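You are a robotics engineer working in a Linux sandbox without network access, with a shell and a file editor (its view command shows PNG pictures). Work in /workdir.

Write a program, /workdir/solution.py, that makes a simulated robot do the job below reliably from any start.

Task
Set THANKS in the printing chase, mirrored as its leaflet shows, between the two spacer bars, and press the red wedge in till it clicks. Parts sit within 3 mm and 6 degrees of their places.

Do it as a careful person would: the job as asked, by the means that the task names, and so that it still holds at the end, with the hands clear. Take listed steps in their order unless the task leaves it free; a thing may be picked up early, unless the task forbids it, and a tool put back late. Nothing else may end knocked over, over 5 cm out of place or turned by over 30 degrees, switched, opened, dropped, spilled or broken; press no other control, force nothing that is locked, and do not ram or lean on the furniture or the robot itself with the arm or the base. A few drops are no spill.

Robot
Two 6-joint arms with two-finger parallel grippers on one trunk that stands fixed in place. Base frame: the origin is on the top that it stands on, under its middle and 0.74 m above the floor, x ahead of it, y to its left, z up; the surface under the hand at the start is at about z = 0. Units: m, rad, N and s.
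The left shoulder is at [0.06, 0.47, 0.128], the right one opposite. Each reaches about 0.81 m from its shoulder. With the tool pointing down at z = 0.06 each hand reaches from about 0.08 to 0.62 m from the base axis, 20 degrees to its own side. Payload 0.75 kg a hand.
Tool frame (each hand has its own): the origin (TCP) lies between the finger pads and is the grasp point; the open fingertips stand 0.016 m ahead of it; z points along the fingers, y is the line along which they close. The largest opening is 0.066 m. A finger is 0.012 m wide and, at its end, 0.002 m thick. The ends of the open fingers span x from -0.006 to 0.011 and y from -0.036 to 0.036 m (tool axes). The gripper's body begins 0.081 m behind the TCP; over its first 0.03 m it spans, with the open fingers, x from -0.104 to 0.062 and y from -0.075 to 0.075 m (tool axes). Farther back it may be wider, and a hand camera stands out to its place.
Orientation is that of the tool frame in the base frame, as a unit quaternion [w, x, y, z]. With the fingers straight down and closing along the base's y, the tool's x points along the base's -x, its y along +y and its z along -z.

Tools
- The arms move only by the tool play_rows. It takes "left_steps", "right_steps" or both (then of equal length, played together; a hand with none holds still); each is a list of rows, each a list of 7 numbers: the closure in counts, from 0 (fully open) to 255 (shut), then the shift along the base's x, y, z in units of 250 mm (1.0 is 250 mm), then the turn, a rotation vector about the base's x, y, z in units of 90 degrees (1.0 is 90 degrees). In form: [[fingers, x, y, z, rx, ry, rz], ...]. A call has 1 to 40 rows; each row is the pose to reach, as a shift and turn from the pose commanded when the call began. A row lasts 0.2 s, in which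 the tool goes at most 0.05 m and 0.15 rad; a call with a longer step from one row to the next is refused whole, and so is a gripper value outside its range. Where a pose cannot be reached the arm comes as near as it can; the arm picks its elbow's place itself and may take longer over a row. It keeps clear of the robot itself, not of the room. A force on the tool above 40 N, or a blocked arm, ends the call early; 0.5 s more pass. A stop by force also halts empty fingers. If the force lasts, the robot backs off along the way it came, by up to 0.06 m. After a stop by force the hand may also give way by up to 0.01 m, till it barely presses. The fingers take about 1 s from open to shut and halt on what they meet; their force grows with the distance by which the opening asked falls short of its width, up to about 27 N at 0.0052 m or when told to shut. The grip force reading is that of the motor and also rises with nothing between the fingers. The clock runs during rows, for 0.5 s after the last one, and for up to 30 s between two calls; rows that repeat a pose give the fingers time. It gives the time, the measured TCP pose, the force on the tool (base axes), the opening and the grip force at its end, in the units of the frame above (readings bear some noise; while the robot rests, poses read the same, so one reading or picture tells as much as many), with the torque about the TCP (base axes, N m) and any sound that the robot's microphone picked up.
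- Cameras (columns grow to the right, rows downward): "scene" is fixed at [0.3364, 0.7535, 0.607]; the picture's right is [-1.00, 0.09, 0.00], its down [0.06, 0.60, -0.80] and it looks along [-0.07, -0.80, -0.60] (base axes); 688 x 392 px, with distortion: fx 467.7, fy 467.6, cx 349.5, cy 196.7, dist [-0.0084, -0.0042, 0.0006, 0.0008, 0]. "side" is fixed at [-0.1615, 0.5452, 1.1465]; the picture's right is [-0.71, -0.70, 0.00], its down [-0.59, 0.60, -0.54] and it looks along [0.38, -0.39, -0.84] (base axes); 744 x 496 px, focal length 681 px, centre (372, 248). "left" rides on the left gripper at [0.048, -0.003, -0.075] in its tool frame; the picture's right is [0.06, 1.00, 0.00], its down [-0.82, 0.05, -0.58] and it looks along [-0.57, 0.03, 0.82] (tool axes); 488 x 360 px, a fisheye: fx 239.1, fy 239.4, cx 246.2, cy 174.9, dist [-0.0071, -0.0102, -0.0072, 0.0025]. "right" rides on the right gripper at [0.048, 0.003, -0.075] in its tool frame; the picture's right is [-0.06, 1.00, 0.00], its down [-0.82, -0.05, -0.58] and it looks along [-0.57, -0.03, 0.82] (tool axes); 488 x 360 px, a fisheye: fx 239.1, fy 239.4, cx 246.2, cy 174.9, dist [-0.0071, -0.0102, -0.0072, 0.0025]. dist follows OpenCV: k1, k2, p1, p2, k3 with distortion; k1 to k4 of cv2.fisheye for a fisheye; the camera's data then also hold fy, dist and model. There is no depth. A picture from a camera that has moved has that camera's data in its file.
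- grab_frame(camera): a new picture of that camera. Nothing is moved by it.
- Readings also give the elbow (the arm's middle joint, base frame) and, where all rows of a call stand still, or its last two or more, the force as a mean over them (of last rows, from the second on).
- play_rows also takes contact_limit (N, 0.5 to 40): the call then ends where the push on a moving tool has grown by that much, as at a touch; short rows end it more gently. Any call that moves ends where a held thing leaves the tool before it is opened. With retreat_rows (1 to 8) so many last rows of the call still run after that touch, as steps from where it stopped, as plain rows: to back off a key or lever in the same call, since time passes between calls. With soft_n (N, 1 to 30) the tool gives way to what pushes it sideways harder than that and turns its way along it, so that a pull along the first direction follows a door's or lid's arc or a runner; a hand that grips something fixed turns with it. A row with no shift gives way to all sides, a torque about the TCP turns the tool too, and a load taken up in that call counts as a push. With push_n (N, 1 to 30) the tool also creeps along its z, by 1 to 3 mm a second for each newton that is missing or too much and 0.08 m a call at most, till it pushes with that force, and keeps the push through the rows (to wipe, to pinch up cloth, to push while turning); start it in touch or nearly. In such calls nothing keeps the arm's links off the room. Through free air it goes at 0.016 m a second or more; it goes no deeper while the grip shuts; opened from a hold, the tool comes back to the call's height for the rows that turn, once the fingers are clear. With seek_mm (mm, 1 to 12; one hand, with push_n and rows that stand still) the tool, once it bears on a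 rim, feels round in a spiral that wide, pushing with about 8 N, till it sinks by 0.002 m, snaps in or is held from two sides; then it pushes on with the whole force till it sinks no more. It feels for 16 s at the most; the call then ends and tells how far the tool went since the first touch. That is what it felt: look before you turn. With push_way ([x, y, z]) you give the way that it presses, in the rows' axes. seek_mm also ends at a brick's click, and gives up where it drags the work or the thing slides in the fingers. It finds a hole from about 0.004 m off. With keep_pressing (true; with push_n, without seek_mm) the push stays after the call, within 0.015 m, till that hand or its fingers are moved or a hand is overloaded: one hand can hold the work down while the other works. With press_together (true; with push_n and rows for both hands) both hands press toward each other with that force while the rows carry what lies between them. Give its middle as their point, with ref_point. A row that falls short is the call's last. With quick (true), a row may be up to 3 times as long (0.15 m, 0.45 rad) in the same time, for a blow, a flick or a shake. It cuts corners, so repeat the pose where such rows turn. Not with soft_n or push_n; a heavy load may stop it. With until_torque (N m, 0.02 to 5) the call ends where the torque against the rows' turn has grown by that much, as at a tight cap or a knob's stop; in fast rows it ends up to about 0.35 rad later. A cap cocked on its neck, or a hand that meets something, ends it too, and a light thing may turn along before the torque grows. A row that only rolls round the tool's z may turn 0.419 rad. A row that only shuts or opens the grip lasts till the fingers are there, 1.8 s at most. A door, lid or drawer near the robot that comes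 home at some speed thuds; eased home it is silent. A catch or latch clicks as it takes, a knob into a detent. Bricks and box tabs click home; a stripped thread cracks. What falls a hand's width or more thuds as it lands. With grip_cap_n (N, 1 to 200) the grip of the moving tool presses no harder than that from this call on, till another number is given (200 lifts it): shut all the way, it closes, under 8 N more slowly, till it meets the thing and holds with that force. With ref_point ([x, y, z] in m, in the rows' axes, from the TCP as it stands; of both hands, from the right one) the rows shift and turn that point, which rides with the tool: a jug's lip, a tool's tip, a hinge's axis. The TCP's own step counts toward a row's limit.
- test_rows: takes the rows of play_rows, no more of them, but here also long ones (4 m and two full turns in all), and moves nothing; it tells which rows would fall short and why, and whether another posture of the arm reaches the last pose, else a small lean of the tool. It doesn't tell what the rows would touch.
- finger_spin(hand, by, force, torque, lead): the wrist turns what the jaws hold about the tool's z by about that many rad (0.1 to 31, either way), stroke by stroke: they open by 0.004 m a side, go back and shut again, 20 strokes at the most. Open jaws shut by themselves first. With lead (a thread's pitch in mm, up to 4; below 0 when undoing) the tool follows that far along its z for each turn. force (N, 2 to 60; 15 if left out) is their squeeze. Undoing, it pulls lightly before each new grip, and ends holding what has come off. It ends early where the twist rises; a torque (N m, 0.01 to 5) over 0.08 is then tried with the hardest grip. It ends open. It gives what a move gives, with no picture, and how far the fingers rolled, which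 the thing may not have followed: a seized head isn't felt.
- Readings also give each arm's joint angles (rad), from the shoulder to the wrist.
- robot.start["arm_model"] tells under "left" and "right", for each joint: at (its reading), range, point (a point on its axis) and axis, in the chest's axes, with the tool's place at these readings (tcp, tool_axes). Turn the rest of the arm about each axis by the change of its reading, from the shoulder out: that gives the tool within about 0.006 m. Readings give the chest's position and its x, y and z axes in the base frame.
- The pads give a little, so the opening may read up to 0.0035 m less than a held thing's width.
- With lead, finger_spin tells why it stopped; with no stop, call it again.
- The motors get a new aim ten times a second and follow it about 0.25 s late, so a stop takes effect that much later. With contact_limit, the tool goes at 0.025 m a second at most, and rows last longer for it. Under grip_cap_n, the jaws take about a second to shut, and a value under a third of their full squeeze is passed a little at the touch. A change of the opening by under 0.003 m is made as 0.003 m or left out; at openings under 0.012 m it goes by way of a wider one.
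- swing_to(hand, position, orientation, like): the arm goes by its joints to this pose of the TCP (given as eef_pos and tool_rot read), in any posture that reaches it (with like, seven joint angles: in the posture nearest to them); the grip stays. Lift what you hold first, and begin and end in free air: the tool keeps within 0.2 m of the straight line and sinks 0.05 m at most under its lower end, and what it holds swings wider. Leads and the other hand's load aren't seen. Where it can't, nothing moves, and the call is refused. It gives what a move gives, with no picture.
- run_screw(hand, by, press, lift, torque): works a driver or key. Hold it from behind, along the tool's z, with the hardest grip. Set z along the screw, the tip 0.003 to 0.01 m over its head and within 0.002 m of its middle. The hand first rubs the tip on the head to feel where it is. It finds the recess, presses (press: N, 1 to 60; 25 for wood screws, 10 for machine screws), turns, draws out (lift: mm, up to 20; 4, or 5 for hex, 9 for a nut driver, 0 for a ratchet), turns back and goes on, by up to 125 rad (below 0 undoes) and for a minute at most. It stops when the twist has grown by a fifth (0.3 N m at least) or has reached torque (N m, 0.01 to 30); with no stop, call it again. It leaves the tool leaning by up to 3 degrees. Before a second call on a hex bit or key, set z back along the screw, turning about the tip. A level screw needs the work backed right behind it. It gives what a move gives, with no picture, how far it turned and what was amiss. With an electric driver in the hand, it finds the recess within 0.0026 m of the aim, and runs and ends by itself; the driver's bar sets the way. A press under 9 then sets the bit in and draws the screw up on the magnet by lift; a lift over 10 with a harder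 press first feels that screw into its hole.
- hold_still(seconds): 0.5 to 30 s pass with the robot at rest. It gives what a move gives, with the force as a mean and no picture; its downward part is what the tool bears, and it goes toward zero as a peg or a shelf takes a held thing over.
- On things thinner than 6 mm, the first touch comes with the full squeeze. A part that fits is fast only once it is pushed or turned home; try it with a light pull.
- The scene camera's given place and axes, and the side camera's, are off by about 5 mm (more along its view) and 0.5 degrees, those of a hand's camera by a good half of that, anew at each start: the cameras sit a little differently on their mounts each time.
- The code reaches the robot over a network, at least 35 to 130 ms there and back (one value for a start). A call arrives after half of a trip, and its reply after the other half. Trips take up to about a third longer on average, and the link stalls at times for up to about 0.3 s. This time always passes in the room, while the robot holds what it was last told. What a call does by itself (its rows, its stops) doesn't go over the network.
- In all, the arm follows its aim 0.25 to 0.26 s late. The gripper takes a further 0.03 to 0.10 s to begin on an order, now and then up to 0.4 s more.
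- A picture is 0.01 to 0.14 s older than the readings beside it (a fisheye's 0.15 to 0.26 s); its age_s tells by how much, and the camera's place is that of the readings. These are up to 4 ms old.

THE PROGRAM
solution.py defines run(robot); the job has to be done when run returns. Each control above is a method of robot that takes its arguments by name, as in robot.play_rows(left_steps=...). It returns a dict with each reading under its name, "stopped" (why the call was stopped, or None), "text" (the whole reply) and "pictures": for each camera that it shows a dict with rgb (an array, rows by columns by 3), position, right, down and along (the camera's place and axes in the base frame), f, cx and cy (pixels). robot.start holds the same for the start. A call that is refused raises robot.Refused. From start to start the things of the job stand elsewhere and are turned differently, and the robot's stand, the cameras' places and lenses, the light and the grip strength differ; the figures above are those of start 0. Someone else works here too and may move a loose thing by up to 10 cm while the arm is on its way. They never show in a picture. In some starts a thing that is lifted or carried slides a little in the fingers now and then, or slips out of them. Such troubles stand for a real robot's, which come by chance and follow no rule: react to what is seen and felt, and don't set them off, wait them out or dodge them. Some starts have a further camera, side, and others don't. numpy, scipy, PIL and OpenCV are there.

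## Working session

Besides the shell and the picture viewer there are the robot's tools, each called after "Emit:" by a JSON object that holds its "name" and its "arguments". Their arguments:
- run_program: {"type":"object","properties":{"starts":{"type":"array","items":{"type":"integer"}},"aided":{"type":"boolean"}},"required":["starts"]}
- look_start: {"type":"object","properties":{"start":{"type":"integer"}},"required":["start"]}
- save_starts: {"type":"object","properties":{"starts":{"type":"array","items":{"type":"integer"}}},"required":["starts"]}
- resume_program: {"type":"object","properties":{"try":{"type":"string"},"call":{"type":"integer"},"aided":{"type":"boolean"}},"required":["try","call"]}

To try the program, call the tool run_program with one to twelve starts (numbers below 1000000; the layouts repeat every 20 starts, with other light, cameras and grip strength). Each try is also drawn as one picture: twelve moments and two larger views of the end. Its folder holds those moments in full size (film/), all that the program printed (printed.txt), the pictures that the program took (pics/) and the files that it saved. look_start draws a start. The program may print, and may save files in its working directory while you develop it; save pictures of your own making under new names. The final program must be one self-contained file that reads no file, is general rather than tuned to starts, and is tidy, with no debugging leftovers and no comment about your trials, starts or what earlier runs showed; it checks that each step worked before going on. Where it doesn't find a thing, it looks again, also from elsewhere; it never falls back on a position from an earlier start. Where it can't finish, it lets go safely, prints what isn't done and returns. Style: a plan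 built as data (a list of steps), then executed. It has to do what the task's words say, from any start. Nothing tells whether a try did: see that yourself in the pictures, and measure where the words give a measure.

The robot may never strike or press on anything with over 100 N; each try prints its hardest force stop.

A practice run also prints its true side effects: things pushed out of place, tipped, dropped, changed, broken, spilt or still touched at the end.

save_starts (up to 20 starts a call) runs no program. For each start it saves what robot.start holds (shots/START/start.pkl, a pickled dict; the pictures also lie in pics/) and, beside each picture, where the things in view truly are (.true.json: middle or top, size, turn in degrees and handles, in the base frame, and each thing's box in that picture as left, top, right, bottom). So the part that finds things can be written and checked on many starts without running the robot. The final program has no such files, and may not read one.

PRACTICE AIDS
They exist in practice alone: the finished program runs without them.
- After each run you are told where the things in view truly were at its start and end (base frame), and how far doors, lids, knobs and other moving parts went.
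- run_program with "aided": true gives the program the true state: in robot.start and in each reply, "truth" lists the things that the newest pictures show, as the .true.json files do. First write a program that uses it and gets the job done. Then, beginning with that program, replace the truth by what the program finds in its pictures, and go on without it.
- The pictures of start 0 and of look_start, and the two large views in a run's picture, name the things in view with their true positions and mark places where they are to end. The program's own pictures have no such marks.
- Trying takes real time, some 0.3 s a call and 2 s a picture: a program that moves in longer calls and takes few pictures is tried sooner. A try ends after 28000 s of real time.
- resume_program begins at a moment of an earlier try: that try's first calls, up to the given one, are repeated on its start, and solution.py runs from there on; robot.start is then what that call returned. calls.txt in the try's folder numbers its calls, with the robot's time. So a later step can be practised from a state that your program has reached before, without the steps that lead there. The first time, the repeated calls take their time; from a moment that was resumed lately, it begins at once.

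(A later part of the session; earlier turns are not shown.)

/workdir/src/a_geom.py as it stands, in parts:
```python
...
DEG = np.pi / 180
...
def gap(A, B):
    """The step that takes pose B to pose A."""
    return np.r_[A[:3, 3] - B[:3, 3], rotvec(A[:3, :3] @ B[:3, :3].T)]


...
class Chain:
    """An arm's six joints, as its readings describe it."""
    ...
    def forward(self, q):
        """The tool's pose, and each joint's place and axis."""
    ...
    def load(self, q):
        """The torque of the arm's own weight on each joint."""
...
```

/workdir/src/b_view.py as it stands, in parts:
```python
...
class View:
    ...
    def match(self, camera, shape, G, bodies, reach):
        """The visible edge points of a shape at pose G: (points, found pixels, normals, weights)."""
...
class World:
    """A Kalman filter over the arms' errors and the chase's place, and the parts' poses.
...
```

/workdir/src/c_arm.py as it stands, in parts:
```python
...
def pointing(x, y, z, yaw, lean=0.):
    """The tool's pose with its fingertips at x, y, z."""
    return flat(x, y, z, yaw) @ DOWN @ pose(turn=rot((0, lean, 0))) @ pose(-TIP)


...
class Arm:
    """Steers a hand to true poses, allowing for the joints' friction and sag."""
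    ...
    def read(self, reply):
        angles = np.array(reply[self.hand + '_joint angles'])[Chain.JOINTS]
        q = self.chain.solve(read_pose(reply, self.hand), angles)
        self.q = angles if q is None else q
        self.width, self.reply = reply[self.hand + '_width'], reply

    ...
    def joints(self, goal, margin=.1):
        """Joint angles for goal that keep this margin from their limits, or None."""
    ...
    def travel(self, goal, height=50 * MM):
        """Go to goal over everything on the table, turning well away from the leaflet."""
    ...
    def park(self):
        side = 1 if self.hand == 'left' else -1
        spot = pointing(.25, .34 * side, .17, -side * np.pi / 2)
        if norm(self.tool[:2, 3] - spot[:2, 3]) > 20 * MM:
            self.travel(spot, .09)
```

```bash
cd /workdir; cat tmp/all.txt | cut -c1-400 | head -60
```

```text
0 ['scene', 'right', 'left', 'side'] [0.3193, 0.1521, 0.2538] [0.3303, -0.1232, 0.2469] [0.3364 0.7535 0.607 ] (392, 688, 3) (360, 488, 3) 239.1
    ('folded cream t-shirt', (0.305, -0.455, 0.031)) -89.0 [0.189, 0.229, 0.021]
    ('letter a block', (0.411, 0.321, 0.016)) -88.0 [0.028, 0.04, 0.023]
    ('letter e block', (0.269, 0.26, 0.016)) -94.0 [0.022, 0.04, 0.023]
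    ('letter h block', (0.412, 0.203, 0.016)) -15.0 [0.031, 0.04, 0.023]
    ('letter k block', (0.279, 0.327, 0.016)) 161.0 [0.032, 0.04, 0.023]
    ('letter n block', (0.411, 0.26, 0.016)) -92.0 [0.03, 0.04, 0.023]
    ('letter r block', (0.34, 0.199, 0.016)) -94.0 [0.026, 0.04, 0.023]
    ('letter s block', (0.347, 0.294, 0.016)) 79.0 [0.024, 0.04, 0.023]
    ('letter t block', (0.269, 0.199, 0.016)) -88.0 [0.025, 0.04, 0.023]
    ('locking wedge', (0.44, -0.267, 0.021)) 7.0 [0.06, 0.02, 0.034]
    ('printing chase', (0.34, 0.01, 0.01)) -90.0 [0.215, 0.133, 0.02]
    ('spacer bar', (0.429, -0.173, 0.012)) 7.0 [0.169, 0.014, 0.016]
    ('spacer bar', (0.435, -0.219, 0.012)) 7.0 [0.169, 0.014, 0.016]
    ('spacer tray', (0.435, -0.221, 0.006)) -83.0 [0.16, 0.23, 0.012]
    ('type leaflet', (0.594, 0.119, 0.133)) -87.0 [0.42, 0.193, 0.265]
    ('type tray', (0.34, 0.26, 0.006)) -90.0 [0.2, 0.23, 0.012]
1 ['scene', 'right', 'left', 'side'] [0.3038, 0.1814, 0.2851] [0.2839, -0.0446, 0.2483] [-0.1313  0.372   0.7694] (392, 688, 3) (360, 488, 3) 239.1
    ('letter a block', (0.42, 0.252, 0.016)) -176.0 [0.028, 0.04, 0.023]
    ('letter e block', (0.269, 0.26, 0.016)) -94.0 [0.022, 0.04, 0.023]
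    ('letter h block', (0.397, 0.18, 0.016)) -92.0 [0.031, 0.04, 0.023]
    ('letter k block', (0.278, 0.333, 0.016)) -97.0 [0.032, 0.04, 0.023]
    ('letter n block', (0.326, 0.253, 0.016)) -106.0 [0.03, 0.04, 0.023]
    ('letter r block', (0.34, 0.199, 0.016)) -94.0 [0.026, 0.04, 0.023]
    ('letter s block', (0.335, 0.308, 0.016)) -107.0 [0.024, 0.04, 0.023]
    ('letter t block', (0.196, 0.059, 0.012)) -158.0 [0.025, 0.04, 0.023]
    ('locking wedge', (0.333, -0.255, 0.021)) -3.0 [0.06, 0.02, 0.034]
    ('printing chase', (0.34, 0.01, 0.01)) -90.0 [0.215, 0.133, 0.02]
    ('spacer bar', (0.336, -0.207, 0.012)) -3.0 [0.169, 0.014, 0.016]
    ('spacer bar', (0.338, -0.161, 0.012)) -3.0 [0.169, 0.014, 0.016]
    ('spacer tray', (0.335, -0.209, 0.006)) -93.0 [0.16, 0.23, 0.012]
    ('type leaflet', (0.6, 0.036, 0.133)) -82.0 [0.42, 0.193, 0.265]
    ('type tray', (0.34, 0.26, 0.006)) -90.0 [0.2, 0.23, 0.012]
2 ['scene', 'right', 'left', 'side'] [0.37, 0.2867, 0.2659] [0.3345, -0.1089, 0.2494] [-0.1521 -0.3665  0.7516] (392, 688, 3) (360, 488, 3) 239.1
    ('folded cream t-shirt', (0.305, -0.455, 0.031)) -89.0 [0.189, 0.229, 0.021]
    ('letter a block', (0.401, 0.298, 0.016)) -22.0 [0.028, 0.04, 0.023]
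    ('letter e block', (0.269, 0.26, 0.016)) -94.0 [0.022, 0.04, 0.023]
    ('letter h block', (0.34, 0.26, 0.016)) -87.0 [0.031, 0.04, 0.023]
    ('letter k block', (0.269, 0.321, 0.016)) -87.0 [0.032, 0.04, 0.023]
    ('letter n block', (0.402, 0.214, 0.016)) 30.0 [0.03, 0.04, 0.023]
    ('letter r block', (0.34, 0.199, 0.016)) -94.0 [0.026, 0.04, 0.023]
    ('letter s block', (0.34, 0.321, 0.016)) -92.0 [0.024, 0.04, 0.023]
    ('letter t block', (0.269, 0.199, 0.016)) -88.0 [0.025, 0.04, 0.023]
    ('locking wedge', (0.336, -0.275, 0.021)) -5.0 [0.06, 0.02, 0.034]
    ('printing chase', (0.34, 0.01, 0.01)) -90.0 [0.215, 0.133, 0.02]
    ('spacer bar', (0.34, -0.227, 0.012)) -5.0 [0.169, 0.014, 0.016]
    ('spacer bar', (0.344, -0.181, 0.012)) -5.0 [0.169, 0.014, 0.016]
    ('spacer tray', (0.34, -0.229, 0.006)) -95.0 [0.16, 0.23, 0.012]
    ('type leaflet', (0.61, -0.015, 0.133)) -92.0 [0.42, 0.193, 0.265]
    ('type tray', (0.34, 0.26, 0.006)) -90.0 [0.2, 0.23, 0.012]
3 ['scene', 'right', 'left', 'side'] [0.317, 0.1578, 0.2725] [0.283, -0.0519, 0.2614] [-0.1789  1.1543  1.1566] (392, 688, 3) (360, 488, 3) 239.1
    ('letter a block', (0.348, 0.317, 0.016)) 106.0 [0.028, 0.04, 0.023]
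    ('letter e block', (0.269, 0.26, 0.016)) -94.0 [0.022, 0.04, 0.023]
    ('letter h block', (0.413, 0.317, 0.016)) -21.0 [0.031, 0.04, 0.023]
    ('letter k block', (0.253, 0.311, 0.016)) -85.0 [0.032, 0.04, 0.023]
    ('letter n block', (0.412, 0.22, 0.016)) 138.0 [0.03, 0.04, 0.023]
    ('letter r block', (0.34, 0.199, 0.016)) -94.0 [0.026, 0.04, 0.023]
    ('letter s block', (0.432, 0.138, 0.012)) 179.0 [0.024, 0.04, 0.023]
    ('letter t block', (0.269, 0.199, 0.016)) -88.0 [0.025, 0.04, 0.023]
    ('locking wedge', (0.315, -0.252, 0.021)) -7.0 [0.06, 0.02, 0.034]
```

```bash
cd /workdir; grep -n '^>' runs/016_start19/dbg.txt | tail -12 | cut -c1-200; grep -v '^  File\|^    [a-z~]' runs/016_start19/dbg.txt | awk '/has moved|> pick/{n++} {print}' | tail -n 60 | grep -v truth | cut -c1-220 | head -60
```

```text
390:> place ('N', 'right')
407:> release (9.1 14.6 14.5 y-89.8 t0.4)
416:>> step 8 set_part ('A',) call 191
417:> locate A
418:> pick ('A', '(409.2 215.1 5.0 y-88.4 t0.0)', 'left', '(3.6 0.0 29.5 y180.0 t0.0)', np.float64(0.052000000000000005), False, np.float64(5.3))
447:> stage 
456:> release (-149.9 91.4 0.7 y-89.8 t0.1)
461:> locate A
462:> pick ('A', '(190.2 -0.2 3.0 y-89.7 t0.0)', 'right', '(-3.6 0.0 29.5 y-0.0 t0.0)', np.float64(0.052000000000000005), True, np.float64(0.1))
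476:>> step 8 set_part ('A',) call 217
477:> locate A
494:> pick ('A', '(138.3 69.5 3.5 y-88.8 t0.0)', 'right', '(-3.6 0.0 29.5 y-0.0 t0.0)', np.float64(0.052000000000000005), True, np.float64(0.0))
   c213 mv l 23 (249.0 333.4 188.7 y89.9 t0.6) err [-0.97 -3.02  2.69] [-0.43 -0.43 -0.12] F [ 3.3 -3.7  1.3] w 47.0
   c214 still 0 {} w 65.9 0.1 (251.3 -336.7 191.3 y-90.0 t0.5) [1.8 1.1 0.5]
   c215 mv r 24 (190.0 1.8 69.3 y-89.8 t0.7) err [-0.2  -1.67 -3.23] [-0.44  0.52 -0.1 ] F [ -2.1 -10.1  -0.4] w 65.9
   c216 v49 A 0.00/168 (190.2 -0.2 3.0 y-89.7 t0.0)
   c216 v49 
   c217 v50 
>> step 8 set_part ('A',) call 217
> locate A
   c218 mv r 5 (189.0 0.4 103.1 y-89.7 t1.0) err [-2.33 -0.78 -2.85] [-0.26  0.08  0.07] F [ 0.4  0.8 -4. ] w 65.9
   c219 mv r 23 (250.7 -334.4 189.6 y-90.2 t0.8) err [0.66 2.04 3.64] [ 0.47 -0.61 -0.16] F [2.8 3.8 1.6] w 65.9
   c220 mv l 11 (328.4 186.3 162.6 y90.1 t0.8) err [-1.57  1.27 -3.4 ] [0.65 0.53 0.12] F [-5.   5.6 -2.4] w 47.0
   c221 v51 H 0.93/174 (339.5 158.9 4.9 y-86.7 t0.0) | E 0.92/136 (268.1 158.4 3.9 y-93.9 t0.0) | R 0.94/176 (339.5 98.2 5.7 y-93.8 t0.1)
   c222 mv l 6 (331.2 105.2 166.5 y90.1 t0.4) err [1.18 0.23 0.5 ] [0.2  0.38 0.14] F [-5.7  8.3 -2.3] w 47.0
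   c223 v52 H 1.00/150 (339.4 159.4 6.3 y-87.0 t0.0) | T 0.88/161 (267.9 97.9 4.3 y-87.8 t0.1) | E 0.94/133 (268.0 159.6 4.0 y-94.1 t0.0) | R 0.88/163 (339.4 98.3 5.1 y-94.1 t0.0)
   c224 mv l 6 (220.1 26.5 164.6 y89.6 t0.2) err [ 0.15  0.15 -1.36] [-0.16 -0.09 -0.37] F [-2.5  9.6 -3.3] w 47.0
   c225 v53 A 0.99/142 (138.3 69.5 3.5 y-88.8 t0.0)
> pick ('A', '(138.3 69.5 3.5 y-88.8 t0.0)', 'right', '(-3.6 0.0 29.5 y-0.0 t0.0)', np.float64(0.052000000000000005), True, np.float64(0.0))
   c226 mv l 22 (249.3 335.0 189.5 y89.9 t1.0) err [-0.66 -1.44  3.49] [-0.6  -0.75 -0.08] F [ 3.3 -4.3  1.9] w 47.0
   c227 still 0 {} w 65.9 0.0 (249.7 -335.8 189.2 y-90.3 t0.7) [1.  2.3 0.1]
   c228 mv r 15 (190.8 -121.9 123.5 y-89.4 t0.6) err [-0.16 -1.62 -4.54] [-0.7   0.64  0.14] F [-1.9 -7.8 -0.9] w 65.9
   !! None {'right hand out of reach, approached as far as the arm can': "row 6 (row 6: the arm would meet the robot's body; short by 0.018 m and 0.0 rad)"}
   c229 mv r 14 (167.4 -35.6 103.5 y-89.2 t0.3) err [  29.19 -108.61   30.43] [ 0.3   0.04 -0.38] F [-1.8 -7.9 -0.9] w 65.9
   c230 v54 A 0.99/161 (139.8 68.4 0.7 y-89.6 t0.1)
   c231 still 54 {} w 51.8 0.0 (167.6 -34.8 103.6 y-89.1 t0.4) [-1.4 -5.7  0.3]
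   !! None {'right hand out of reach, approached as far as the arm can': "row 7 (row 7: the arm would meet the robot's body; short by 0.005 m and 0.0 rad)"}
   c232 mv r 16 (166.2 -43.3 93.5 y-89.4 t0.2) err [  26.43 -115.23   48.2 ] [ 0.1  -0.03  0.18] F [-0.2 -7.9 -0.3] w 51.8
   !! None {'right hand out of reach, approached as far as the arm can': "row 7 (row 7: the arm would meet the robot's body; short by 0.008 m and 0.0 rad)"}
   c233 mv r 16 (163.2 -52.5 91.5 y-89.4 t0.5) err [  23.49 -124.45   46.29] [ 0.33 -0.02 -0.03] F [-1.2 -7.8 -1.5] w 51.8
   c233 mv r 17 (163.2 -52.5 91.5 y-89.4 t0.5) err [  23.49 -124.45   46.29] [ 0. -0.  0.] F [-1.2 -7.8 -1.5] w 51.8
Traceback (most recent call last):
Refused: row 1 steps farther than a row can; nothing moved
```

```bash
cd /workdir; python - <<'E'
import re
cur=None
for l in open('tmp/all.txt'):
    if not l.startswith(' '): print(); print(l.split()[0],end=': '); continue
    m=re.match(r"\s+\('(.*?)', \((.*?)\)\) (\S+)",l)
    n=m.group(1); 
    if any(k in n for k in('letter e','letter r','leaflet')): continue
    n=n.replace('letter ','').replace(' block','').replace('locking ','').replace('printing ','').replace('spacer ','')
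    p=[int(float(v)*1000) for v in m.group(2).split(',')]
    print(f"{n[:6]}({p[0]},{p[1]},{p[2]};{int(float(m.group(3)))})",end=' ')
E
```

```text
0: folded(305,-455,31;-89) a(411,321,16;-88) h(412,203,16;-15) k(279,327,16;161) n(411,260,16;-92) s(347,294,16;79) t(269,199,16;-88) wedge(440,-267,21;7) chase(340,10,10;-90) bar(429,-173,12;7) bar(435,-219,12;7) tray(435,-221,6;-83) type t(340,260,6;-90) 
1: a(420,252,16;-176) h(397,180,16;-92) k(278,333,16;-97) n(326,253,16;-106) s(335,308,16;-107) t(196,59,12;-158) wedge(333,-255,21;-3) chase(340,10,10;-90) bar(336,-207,12;-3) bar(338,-161,12;-3) tray(335,-209,6;-93) type t(340,260,6;-90) 
2: folded(305,-455,31;-89) a(401,298,16;-22) h(340,260,16;-87) k(269,321,16;-87) n(402,214,16;30) s(340,321,16;-92) t(269,199,16;-88) wedge(336,-275,21;-5) chase(340,10,10;-90) bar(340,-227,12;-5) bar(344,-181,12;-5) tray(340,-229,6;-95) type t(340,260,6;-90) 
3: a(348,317,16;106) h(413,317,16;-21) k(253,311,16;-85) n(412,220,16;138) s(432,138,12;179) t(269,199,16;-88) wedge(315,-252,21;-7) chase(340,10,10;-90) bar(320,-204,12;-7) bar(326,-158,12;-7) tray(320,-206,6;-97) truffl(607,-106,566;-90) type t(340,260,6;-90) 
4: a(429,270,16;148) h(355,227,16;-96) k(269,271,16;-87) n(428,203,16;-71) s(340,271,16;-92) t(269,149,16;-88) wedge(349,-329,21;3) chase(340,-40,10;-90) bar(345,-235,12;3) bar(347,-281,12;3) tray(347,-283,6;-87) truffl(607,-156,566;-90) type t(340,210,6;-90) 
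5: folded(305,-455,31;-89) a(396,317,16;-82) h(333,249,16;-81) k(255,302,16;-81) n(403,257,16;-86) s(326,309,16;-86) t(209,73,12;179) wedge(367,-284,21;2) chase(340,10,10;-90) bar(363,-190,12;2) bar(365,-236,12;2) tray(365,-238,6;-88) type t(333,249,6;-84) 
6: folded(305,-555,31;-89) a(399,208,16;-86) h(331,145,16;-85) k(257,203,16;-85) n(402,133,16;-139) s(328,206,16;-90) t(201,-30,12;89) wedge(321,-367,21;-10) chase(340,-90,10;-90) bar(330,-319,12;-10) bar(336,-288,12;-10) tray(330,-321,6;-100) type t(331,145,6;-88) 
7: folded(305,-555,31;-89) a(401,208,16;89) h(340,160,16;-87) k(276,88,16;-21) n(427,101,16;84) s(340,221,16;-92) t(192,-32,12;-81) wedge(321,-356,21;-5) chase(340,-90,10;-90) bar(326,-308,12;-5) bar(330,-263,12;-5) tray(325,-310,6;-95) type t(340,160,6;-90) 
8: folded(305,-555,31;-89) a(399,236,16;-116) h(334,160,16;-86) k(415,103,16;9) n(405,161,16;-91) s(291,215,16;-13) t(264,98,16;-87) wedge(354,-379,14;178) chase(340,-90,10;-90) bar(342,-317,12;-2) bar(344,-271,12;-2) tray(342,-319,6;-92) type t(334,160,6;-89) 
9: a(411,271,16;-88) h(340,210,16;-87) k(269,271,16;-87) n(411,210,16;-92) s(340,271,16;-92) t(173,210,12;157) wedge(320,-323,21;-3) chase(340,-40,10;-90) bar(322,-275,12;-3) bar(324,-229,12;-3) tray(322,-277,6;-93) truffl(607,-156,566;-90) type t(340,210,6;-90) 
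10: a(407,277,16;-87) h(336,215,16;-86) k(265,275,16;-86) n(407,216,16;-91) s(336,276,16;-91) t(266,153,16;-87) wedge(351,-326,21;-3) chase(340,-40,10;-90) bar(354,-278,12;-3) bar(356,-232,12;-3) tray(353,-280,6;-93) truffl(607,-156,566;-90) type t(336,215,6;-89) 
11: folded(305,-455,31;-89) a(414,191,16;-162) h(320,243,16;180) k(263,300,16;-85) n(394,279,16;12) s(334,302,16;-90) t(205,66,12;-27) wedge(338,-264,21;1) chase(340,10,10;-90) bar(337,-216,12;1) bar(343,-161,12;-177) tray(337,-218,6;-89) type t(336,241,6;-88) 
12: a(419,232,16;165) h(405,95,16;145) k(347,159,16;21) n(411,160,16;-92) s(340,221,16;-92) t(269,99,16;-88) wedge(327,-348,21;3) chase(340,-90,10;-90) bar(323,-254,12;3) bar(325,-300,12;3) tray(325,-302,6;-87) type t(340,160,6;-90) 
13: folded(305,-455,31;-89) a(398,321,16;-87) h(329,258,16;-86) k(256,318,16;-86) n(390,199,16;91) s(404,271,16;-126) t(259,196,16;-87) wedge(337,-255,21;-1) chase(340,10,10;-90) bar(322,-195,12;180) bar(339,-161,12;-1) tray(338,-209,6;-91) type t(329,258,6;-89) 
14: folded(305,-555,31;-89) a(411,221,16;-88) h(401,91,16;179) k(269,221,16;-87) n(398,164,16;22) s(340,221,16;-92) t(213,-37,12;-133) wedge(352,-348,21;4) chase(340,-90,10;-90) bar(346,-254,12;4) bar(349,-300,12;4) tray(349,-302,6;-86) type t(340,160,6;-90) 
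15: folded(305,-455,31;-89) a(333,253,16;63) h(399,208,16;100) k(269,321,16;-87) n(411,260,16;-92) s(430,333,16;-36) t(176,249,12;-154) wedge(338,-259,21;0) chase(340,10,10;-90) bar(338,-211,12;0) bar(338,-165,12;0) tray(338,-213,6;-90) type t(340,260,6;-90) 
16: folded(305,-505,31;-89) a(411,271,16;-88) h(340,210,16;-87) k(269,271,16;-87) n(418,139,16;-138) s(340,271,16;-92) t(170,210,12;40) wedge(338,-318,21;-2) chase(340,-40,10;-90) bar(340,-270,12;-2) bar(341,-224,12;-2) tray(340,-272,6;-92) type t(340,210,6;-90) 
17: folded(305,-455,31;-89) a(354,316,16;-52) h(423,202,16;-28) k(269,321,16;-87) n(411,260,16;-92) s(331,259,16;-118) t(269,199,16;-88) wedge(330,-244,21;0) chase(340,10,10;-90) bar(330,-196,12;0) bar(330,-150,12;0) tray(330,-198,6;-90) type t(340,260,6;-90) 
18: a(411,221,16;-88) h(340,160,16;-87) k(282,220,16;-154) n(397,146,16;-80) s(340,221,16;-92) t(269,99,16;-88) wedge(341,-387,21;0) chase(340,-90,10;-90) bar(341,-339,12;0) bar(341,-293,12;0) tray(341,-341,6;-90) truffl(607,-206,566;-90) type t(340,160,6;-90) 
19: a(411,221,16;-88) h(340,160,16;-87) k(269,221,16;-87) n(411,160,16;-92) s(340,221,16;-92) t(269,99,16;-88) wedge(341,-377,21;-2) chase(340,-90,10;-90) bar(343,-329,12;-2) bar(345,-283,12;-2) tray(343,-331,6;-92) type t(340,160,6;-90) 
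```

```bash
cd /workdir; cat src/a_geom.py src/b_view.py src/c_arm.py > solution.py; cat >> solution.py <<'E'

import pickle
def run(robot):
    world = World(robot.start)
    left, right = [Arm(robot, world, h) for h in ('left', 'right')]
    left.park(); out = []
    for yaw in (90, 0, 45, 135, 180, -45):
        right.travel(pointing(.27, -.15, .06, yaw * DEG))
        origin = right.chain.forward(right.aim)[0]
        for z in (.02,):
          for x in (.06, .1, .13, .16, .19, .22):
            for y in (-.3, -.2, -.12, -.08, -.04, 0, .04, .08):
                G = pointing(x, y, z, yaw * DEG)
                q = right.joints(G, 0)
                if q is None: out.append((yaw, x, y, z, None, None)); continue
                step = gap(G, origin) / np.repeat([.25, np.pi / 2], 3)
                r = robot.test_rows(right_steps=[[0, *map(float, step)]])
                out.append((yaw, x, y, z, q, {k: v for k, v in r.items() if k != 'pictures'}))
    pickle.dump(out, open('probe.pkl', 'wb'))
E
```

```text
(no output)
```

Emit:
{"name": "run_program", "arguments": {"starts": [19], "aided": true}}

```text
start 19: the program ran to its end; ended at 91 s after 302 calls; force stops 0; side effects: none; picture: runs/017_start19/film.png
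truly, at the start (base frame, m): letter s block middle [0.34, 0.221, 0.016], turned -92.0 degrees; letter k block middle [0.269, 0.221, 0.016], turned -87.0 degrees; letter n block middle [0.411, 0.16, 0.016], turned -92.0 degrees; letter a block middle [0.411, 0.221, 0.016], turned -88.0 degrees; letter h block middle [0.34, 0.16, 0.016], turned -87.0 degrees; letter t block middle [0.269, 0.099, 0.016], turned -88.0 degrees; spacer bar middle [0.345, -0.283, 0.012], turned -2.0 degrees; spacer bar middle [0.343, -0.329, 0.012], turned -2.0 degrees; locking wedge middle [0.341, -0.377, 0.021], turned -2.0 degrees; letter r block middle [0.34, 0.099, 0.016], turned -94.0 degrees; letter e block middle [0.269, 0.16, 0.016], turned -94.0 degrees; printing chase middle [0.34, -0.09, 0.01], turned -90.0 degrees; type tray middle [0.34, 0.16, 0.006], turned -90.0 degrees; spacer tray middle [0.343, -0.331, 0.006], turned -92.0 degrees; type leaflet middle [0.613, -0.12, 0.133], turned -89.0 degrees
truly, at the end (base frame, m): letter s block middle [0.34, 0.221, 0.016], turned -92.0 degrees; letter k block middle [0.269, 0.221, 0.016], turned -87.0 degrees; letter n block middle [0.411, 0.16, 0.016], turned -92.0 degrees; letter a block middle [0.411, 0.221, 0.016], turned -88.0 degrees; letter h block middle [0.34, 0.16, 0.016], turned -87.0 degrees; letter t block middle [0.269, 0.099, 0.016], turned -88.0 degrees; spacer bar middle [0.345, -0.283, 0.012], turned -2.0 degrees; spacer bar middle [0.343, -0.329, 0.012], turned -2.0 degrees; locking wedge middle [0.341, -0.377, 0.021], turned -2.0 degrees; printing chase middle [0.34, -0.09, 0.01], turned -90.0 degrees; spacer tray middle [0.343, -0.331, 0.006], turned -92.0 degrees; letter e block middle [0.269, 0.16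, 0.016], turned -94.0 degrees; letter r block middle [0.34, 0.099, 0.016], turned -94.0 degrees; type tray middle [0.34, 0.16, 0.006], turned -90.0 degrees; type leaflet middle [0.613, -0.12, 0.133], turned -89.0 degrees; folded cream t-shirt middle [0.315, -0.551, 0.01], turned -91.0 degrees
```

```bash
cd /workdir; cat > tmp/pr.py <<'E'
import pickle,sys,numpy as np
exec(open('src/a_geom.py').read())
out=pickle.load(open('runs/017_start19/probe.pkl','rb'))
st=pickle.load(open('shots/19/start.pkl','rb')); ch=Chain(st,'right')
seen=set()
for o in out:
    if o[5]:
        t=o[5]['text'][:200]
        k=''.join(c for c in t if not c.isdigit())
        if k not in seen: seen.add(k); print(o[:3],o[5].keys(),t)
for yaw in (90,0,45,135,180,-45):
    print('yaw',yaw)
    for x in (.06,.1,.13,.16,.19,.22):
        s=''
        for o in out:
            if o[0]==yaw and o[1]==x:
                if o[4] is None: s+='     -     '; continue
                G,pts,ax=ch.forward(o[4])
                seg=lambda a,b: min(np.hypot(*(a+t*(b-a))[:2]) for t in np.linspace(0,1,30))
                bad='body' in o[5]['text']; other='short' in o[5]['text'] and not bad
                s+=' %s%3d/%3d  '%('B' if bad else 'x' if other else ' ',seg(pts[2],pts[4])*1e3,np.hypot(*G[:2,3])*1e3)
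        print(x,s)
E
python tmp/pr.py
```

```text
(90, 0.06, -0.3) dict_keys(['stopped', 'text', 'right hand would fall short', 'truth']) right hand would fall short: row 1 (row 1: the arm would meet the robot's body; short by 0.064 m and 0.0 rad; no clear posture reaches the last pose from here; it does with the tool turned by [0.0, 0.
(90, 0.06, -0.04) dict_keys(['stopped', 'text', 'right hand would fall short', 'truth']) right hand would fall short: row 1 (row 1: the arm would meet the robot's body; short by 0.105 m and 0.0 rad; no clear posture reaches the last pose from here)
(90, 0.1, -0.3) dict_keys(['stopped', 'text', 'every row is in reach', 'truth']) every row is in reach
(90, 0.1, -0.2) dict_keys(['stopped', 'text', 'right hand would fall short', 'truth']) right hand would fall short: row 1 (row 1: the arm would meet the robot's body; short by 0.03 m and 0.0 rad; no clear posture reaches the last pose from here; it does with the tool turned by [-0.192, 
(90, 0.1, -0.08) dict_keys(['stopped', 'text', 'right hand would fall short', 'truth']) right hand would fall short: row 1 (row 1: the arm would meet the robot's body; short by 0.055 m and 0.0 rad; no clear posture reaches the last pose from here; it does with the tool turned by [-0.367,
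(90, 0.13, 0.08) dict_keys(['stopped', 'text', 'right hand would fall short', 'truth']) right hand would fall short: row 1 (row 1: the arm would meet the robot's body; short by 0.083 m and 0.0 rad; no clear posture reaches the last pose from here; it does with the tool turned by [0.367, 
(0, 0.1, 0.08) dict_keys(['stopped', 'text', 'right hand would fall short', 'truth']) right hand would fall short: row 1 (row 1: the arm would meet the robot's body; short by 0.11 m and 0.017 rad; no clear posture reaches the last pose from here; it does with the tool turned by [0.367,
yaw 90
0.06  B302/302   B205/205   B130/130   B 97/ 97   B 70/ 70   B 60/ 60   B 60/ 74   B 60/102  
0.1   312/312   B220/220   B153/153   B125/125   B106/106   B 99/100   B 96/109   B 93/130  
0.13   323/323    235/235   B174/174   B150/150   B134/134   B128/130   B122/137   B118/154  
0.16   336/336    253/253    197/197    177/177   B164/164   B155/160   B148/165   B142/180  
0.19   352/352    273/273    222/222    204/204    192/193    182/190    173/194    165/207  
0.22   369/369    294/294    248/248    232/232    219/222    207/220    197/224    188/235  
yaw 0
0.06  B306/306   B209/209   B135/135   B102/102   B 75/ 75   B 63/ 63   B 63/ 75   B 63/102  
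0.1   317/317   B225/225   B158/158   B130/130   B111/111   B103/103   B 99/111   B 97/130  
0.13   328/328    240/240   B179/179   B155/155   B139/139   B132/133   B126/139   B121/155  
0.16   341/341    258/258    202/202    182/182    168/168   B159/163   B152/168   B146/182  
0.19   357/357    278/278    227/227    209/209    196/197    186/193    177/197    169/209  
0.22   374/374    300/299    253/253    237/237    223/227    211/223    200/227    191/237  
yaw 45
0.06  B303/303   B207/207   B133/133   B 99/ 99   B 72/ 72   B 62/ 62   B 62/ 75   B 62/103  
0.1   314/314   B222/222   B155/155   B128/128   B109/109   B101/102   B 98/111   B 95/131  
0.13   325/325    237/237   B177/177   B153/153   B137/137   B130/132   B125/139   B120/156  
0.16   338/338    255/255    200/200    180/180    166/166   B158/162   B151/168   B144/182  
0.19   354/354    275/275    225/225    207/207    195/196    184/192    175/197    168/209  
0.22   371/371    297/297    251/251    235/235    221/225    209/222    199/226    190/237  
yaw 135
0.06  B303/302   B205/205   B130/130   B 96/ 96   B 68/ 68   B 57/ 57   B 57/ 71   B 57/100  
0.1  B313/313   B220/220   B152/152   B124/124   B104/104   B 96/ 97   B 94/106   B 91/127  
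0.13   323/323    235/235   B173/173   B149/149   B132/132   B125/127   B120/134   B116/151  
0.16   336/336    252/252    196/196    175/175   B161/161   B153/157   B146/163   B140/177  
0.19   351/351    272/272    221/221    202/202    190/191    180/187    171/192    164/204  
0.22   368/368    293/293    247/247    230/230    217/220    205/217    195/221    186/232  
yaw 180
0.06  B305/305   B207/207   B132/132   B 97/ 97   B 69/ 69   B 56/ 56   B 56/ 69   B 56/ 97  
0.1  B315/315   B222/222   B154/153   B125/125   B104/104   B 96/ 96   B 93/104   B 91/125  
0.13   325/325    236/236   B174/174   B149/149   B132/132   B125/126   B120/132   B115/149  
0.16   338/338    253/253    197/197    175/175   B161/161   B153/156   B146/161   B140/175  
0.19   353/353    273/273    221/221    202/202    190/190    179/186    171/190   B163/202  
0.22   369/369    294/294    247/247    230/230    217/220    205/216    195/220    186/230  
yaw -45
0.06  B309/308   B212/211   B137/137   B103/103   B 75/ 75   B 62/ 62   B 62/ 72   B 62/ 99  
0.1   319/319   B227/227   B159/159   B131/131   B111/111   B102/102   B 99/109   B 96/128  
0.13   330/330    242/242   B180/180   B156/156   B139/139   B131/132   B126/137   B121/153  
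0.16   343/343    259/259    203/203    182/182    168/168   B159/162   B152/166   B145/180  
0.19   358/358    279/279    228/228    209/209    196/197    186/192    177/196    169/207  
0.22   375/375    301/300    254/254    237/237    223/226    211/222    200/225    191/235  
```

View /workdir/start0/pics/000_scene.png

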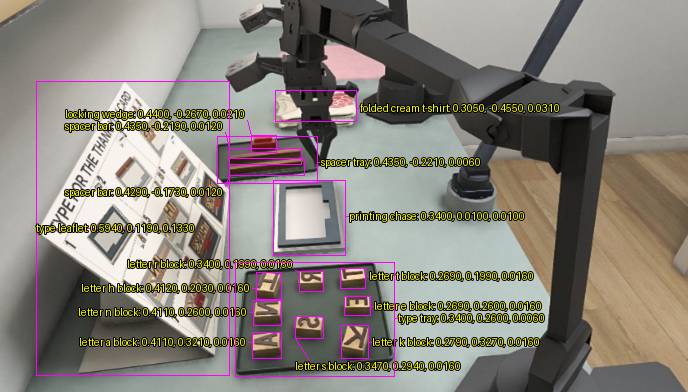

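```bash
cd /workdir; sed -n '672,720p' runs/016_start3/dbg.txt | sed -E 's/[SKNAHT] [01]\.[0-9]+\/[0-9]+ \([^)]*\) \| //g; s/[a-z] b\([^)]*\) //g; s/  */ /g' | cut -c1-230
cat > tmp/reach.py <<'E'
import pickle,sys,numpy as np
for f in 'a_geom b_view c_arm'.split(): exec(open(f'src/{f}.py').read())
st=pickle.load(open('shots/19/start.pkl','rb'))
class R: start=st
w=World(st); L,Rr=[Arm(R,w,h) for h in('left','right')]
print(L.chain.range.round(2).tolist(), Rr.chain.range.round(2).tolist())
for x in (.16,.19,.22,.25,.3,.34,.4,.45):
    print(x,[ (a.hand,[round(y,3) for y in np.arange(-.2,.2,.005) if a.joints(pointing(x,y,.015,yaw*DEG)) is not None][i]) for a,yaw,i in((L,-90,0),(Rr,90,-1),(Rr,-90,-1)) if a.joints(pointing(x,.15*(1 if a is L else -1),.015,yaw*DEG)) is not None])
for a,p in((L,(.22,0)),(L,(.34,.25)),(Rr,(.22,0)),(Rr,(.34,-.3))):
    print(a.hand,p,[y for y in range(-180,180,15) if a.joints(pointing(*p,.015,y*DEG)) is None])
    for yaw in (0,-90,90,180): print('   yaw',yaw,[l for l in range(-60,65,5) if a.joints(pointing(*p,.015,yaw*DEG,l*DEG)) is not None][::1] [:1], [l for l in range(-60,65,5) if a.joints(pointing(*p,.015,yaw*DEG,l*DEG)) is not None][-1:])
E
python tmp/reach.py
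```

```text
 c309 v72 bar 0.32/66 (-25.0 1.3 11.9 y90.0 t0.2) | bar 1.00/45 (39.6 0.2 9.9 y90.2 t0.8) | chase 0.75/154 [334.17 15.19 1.09] | wedge 0.88/59 (3.6 -0.0 43.6 y0.1 t0.6) =(-33.6 2.7 22.4 y-89.7 t0.5)
 c309 v72 bar 0.98/45 (39.6 0.2 9.9 y90.2 t0.8) | chase 0.80/156 [334.27 15.2 1.09] | wedge 0.89/61 (3.6 -0.0 43.6 y0.1 t0.6) =(-33.6 2.7 22.4 y-89.7 t0.6)
 truth spa(38 1 20 y90 t0) spa(-16 1 20 y90 t0) loc(-34 -2 40 y90 t1) chase [0.34, 0.01, 0.01] -90.0
 c310 mv r 1 (300.3 17.5 65.4 y-88.7 t0.5) err [-1.13 -0.89 -0.62] [ 0.08 -0.05 0.1 ] F [ 5.1 11.2 -2. ] w 12.7
 truth spa(38 1 20 y90 t0) spa(-16 1 20 y90 t0) loc(-33 -2 40 y90 t1) chase [0.34, 0.01, 0.01] -90.0
 c311 mv r 1 (300.3 17.5 65.4 y-88.7 t0.5) err [-1.13 -0.89 -0.62] [-0. -0. 0.] F [-2.3 -0.5 0.8] w 12.7
 truth spa(38 1 20 y90 t0) spa(-16 1 20 y90 t0) loc(-33 -2 40 y90 t1) chase [0.34, 0.01, 0.01] -90.0
 c312 mv r 1 (300.4 17.5 65.4 y-88.7 t0.5) err [-1.03 -0.89 -0.62] [-0. -0. -0.] F [-6.4 -9.5 -1.3] w 12.7
 truth spa(38 1 20 y90 t0) spa(-17 1 20 y90 t2) loc(-33 -2 40 y90 t1) chase [0.34, 0.01, 0.01] -90.0
 c313 mv r 1 (300.4 17.5 65.9 y-88.7 t0.5) err [-1.03 -0.89 -0.12] [ 0. -0. -0.] F [-7.1 -9. -1.9] w 12.7
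 truth spa(38 1 20 y90 t0) spa(-17 1 21 y90 t4) loc(-33 -1 41 y90 t1) chase [0.34, 0.01, 0.01] -90.0
 c314 mv r 1 (300.9 17.7 66.7 y-88.7 t0.5) err [-0.54 -0.68 0.68] [-0. -0. -0.] F [ -6.9 -11.4 -0.9] w 12.7
 truth spa(38 1 20 y90 t0) spa(-17 1 21 y90 t4) loc(-33 -1 41 y90 t1) chase [0.34, 0.01, 0.01] -90.0
 c315 mv r 1 (300.9 17.8 66.7 y-88.7 t0.6) err [-0.54 -0.59 0.67] [-0.08 0.08 -0. ] F [-4.6 -6.3 0.1] w 12.7
 truth spa(38 1 20 y90 t0) spa(-16 1 20 y90 t0) loc(-34 0 29 y90 t0) chase [0.34, 0.01, 0.01] -90.0
 !! stopped in row 10 (right hand): it sank and bears again, or is held from two sides; the commanded pose is now the measured one {'the right tool went since the first touch': [-0.0011, -0.0013, -0.0011], 'heard': 'snap', 'stoppe
 c316 still 255 {'push_n': 25, 'seek_mm': 3} w 13.0 33.4 (299.7 18.6 54.9 y-88.8 t2.8) [-3.3 -3.9 -4. ]
 truth spa(38 1 20 y90 t0) spa(-16 1 20 y90 t0) loc(-34 0 29 y90 t0) chase [0.34, 0.01, 0.01] -90.0
 c317 v73 bar 0.34/64 (-25.2 0.9 11.9 y89.9 t0.1) | bar 1.00/43 (39.7 0.2 9.9 y90.2 t0.8) | chase 0.88/116 [334.33 15.28 1.07] | wedge 0.64/44 (4.9 -1.2 42.5 y0.1 t0.6) =(-32.4 1.5 11.8 y-90.0 t3.3)
 c317 v73 bar 1.00/43 (39.6 0.2 9.9 y90.2 t0.8) | chase 0.93/123 [334.4 15.28 1.05] | wedge 0.66/44 (4.9 -1.2 42.4 y0.1 t0.5) =(-32.5 1.6 11.8 y-89.9 t3.4)
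> release (-32.5 1.6 11.8 y-89.9 t3.4)
 truth spa(38 1 20 y90 t0) spa(-16 1 20 y90 t0) loc(-34 0 29 y90 t0) chase [0.34, 0.01, 0.01] -90.0
 c318 still 174 {} w 20.8 0.1 (299.0 17.5 54.4 y-88.8 t2.5) [-3.4 -5.6 -0.2]
 truth spa(38 1 20 y90 t0) spa(-16 1 20 y90 t0) loc(-34 0 29 y90 t0) chase [0.34, 0.01, 0.01] -90.0
 c319 mv r 3 (298.3 15.5 70.3 y-88.8 t1.9) err [-0.66 -1.98 -5.88] [-0.57 0.22 -0.03] F [ 0.4 1.7 -4. ] w 20.8
 truth spa(38 1 20 y90 t0) spa(-16 1 20 y90 t0) loc(-34 0 29 y90 t0) chase [0.34, 0.01, 0.01] -90.0
 c320 mv r 1 (298.8 17.1 74.4 y-88.8 t2.1) err [-0.2 -0.38 -1.76] [-0.4 0.07 -0.04] F [ 0.9 0.1 -3.3] w 20.8
 truth spa(38 1 20 y90 t0) spa(-16 1 20 y90 t0) loc(-34 0 29 y90 t0) chase [0.34, 0.01, 0.01] -90.0
 c321 still 0 {} w 66.0 0.1 (298.6 18.1 76.9 y-88.9 t2.4) [ 0.3 -0.3 -2.6]
 truth spa(38 1 20 y90 t0) spa(-16 1 20 y90 t0) loc(-34 0 29 y90 t0) chase [0.34, 0.01, 0.01] -90.0
 c322 v74 bar 0.28/92 (-25.2 1.2 11.9 y89.9 t0.2) | bar 0.95/41 (39.4 0.7 9.9 y90.1 t0.8) | wedge 0.57/77 (-32.9 0.2 12.2 y-90.2 t0.0) | chase 0.83/228 [334.29 15.25 1.08]
 c322 v74 bar 0.95/41 (39.4 0.6 9.9 y90.1 t0.8) | wedge 0.58/79 (-32.9 0.2 12.2 y-90.2 t0.0) | chase 0.86/235 [334.35 15.25 1.08]
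 c322 v74 bar 0.95/41 (39.4 0.7 9.9 y90.2 t0.8) | chase 0.86/235 [334.32 15.32 1.08]
>> step 13 withdraw () call 322
 truth spa(38 1 20 y90 t0) spa(-16 1 20 y90 t0) loc(-34 0 29 y90 t0) chase [0.34, 0.01, 0.01] -90.0
 c323 mv r 4 (299.0 18.3 103.4 y-88.7 t2.4) err [-0.18 -0.62 -2.69] [-0.13 0.05 0.02] F [ 0.3 1.3 -3.9] w 66.0
 truth spa(38 1 20 y90 t0) spa(-16 1 20 y90 t0) loc(-34 0 29 y90 t0) chase [0.34, 0.01, 0.01] -90.0
 c324 mv r 24 (250.8 -334.8 190.7 y-90.0 t0.7) err [0.75 1.61 4.68] [ 0.47 -0.48 -0.03] F [3.5 4.6 0.8] w 66.0
[[-3.05, 3.05], [-1.82, 1.22], [0.03, 3.11], [-3.05, 3.05], [-1.83, 2.2], [-3.05, 3.05]] [[-3.05, 3.05], [-1.82, 1.22], [0.03, 3.11], [-3.05, 3.05], [-1.83, 2.2], [-3.05, 3.05]]
0.16 [('left', np.float64(-0.1)), ('right', np.float64(0.1)), ('right', np.float64(0.06))]
0.19 [('left', np.float64(-0.095)), ('right', np.float64(0.095)), ('right', np.float64(0.1))]
0.22 [('left', np.float64(-0.085)), ('right', np.float64(0.085)), ('right', np.float64(0.095))]
0.25 [('left', np.float64(-0.075)), ('right', np.float64(0.075)), ('right', np.float64(0.085))]
0.3 [('left', np.float64(-0.055)), ('right', np.float64(0.055)), ('right', np.float64(0.065))]
0.34 [('left', np.float64(-0.035)), ('right', np.float64(0.035)), ('right', np.float64(0.045))]
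0.4 [('left', np.float64(0.0)), ('right', np.float64(0.0)), ('right', np.float64(0.005))]
0.45 [('left', np.float64(0.04)), ('right', np.float64(-0.04)), ('right', np.float64(-0.035))]
left (0.22, 0) [105]
   yaw 0 [-60] [55]
   yaw -90 [-60] [25]
   yaw 90 [-25] [60]
   yaw 180 [-60] [60]
left (0.34, 0.25) [135, 150]
   yaw 0 [-60] [60]
   yaw -90 [-60] [60]
   yaw 90 [-60] [60]
   yaw 180 [-60] [60]
right (0.22, 0) [-105]
   yaw 0 [-60] [55]
   yaw -90 [-25] [60]
   yaw 90 [-60] [25]
   yaw 180 [-60] [60]
right (0.34, -0.3) [-150]
   yaw 0 [-60] [60]
   yaw -90 [-60] [60]
   yaw 90 [-60] [60]
   yaw 180 [-60] [60]
```

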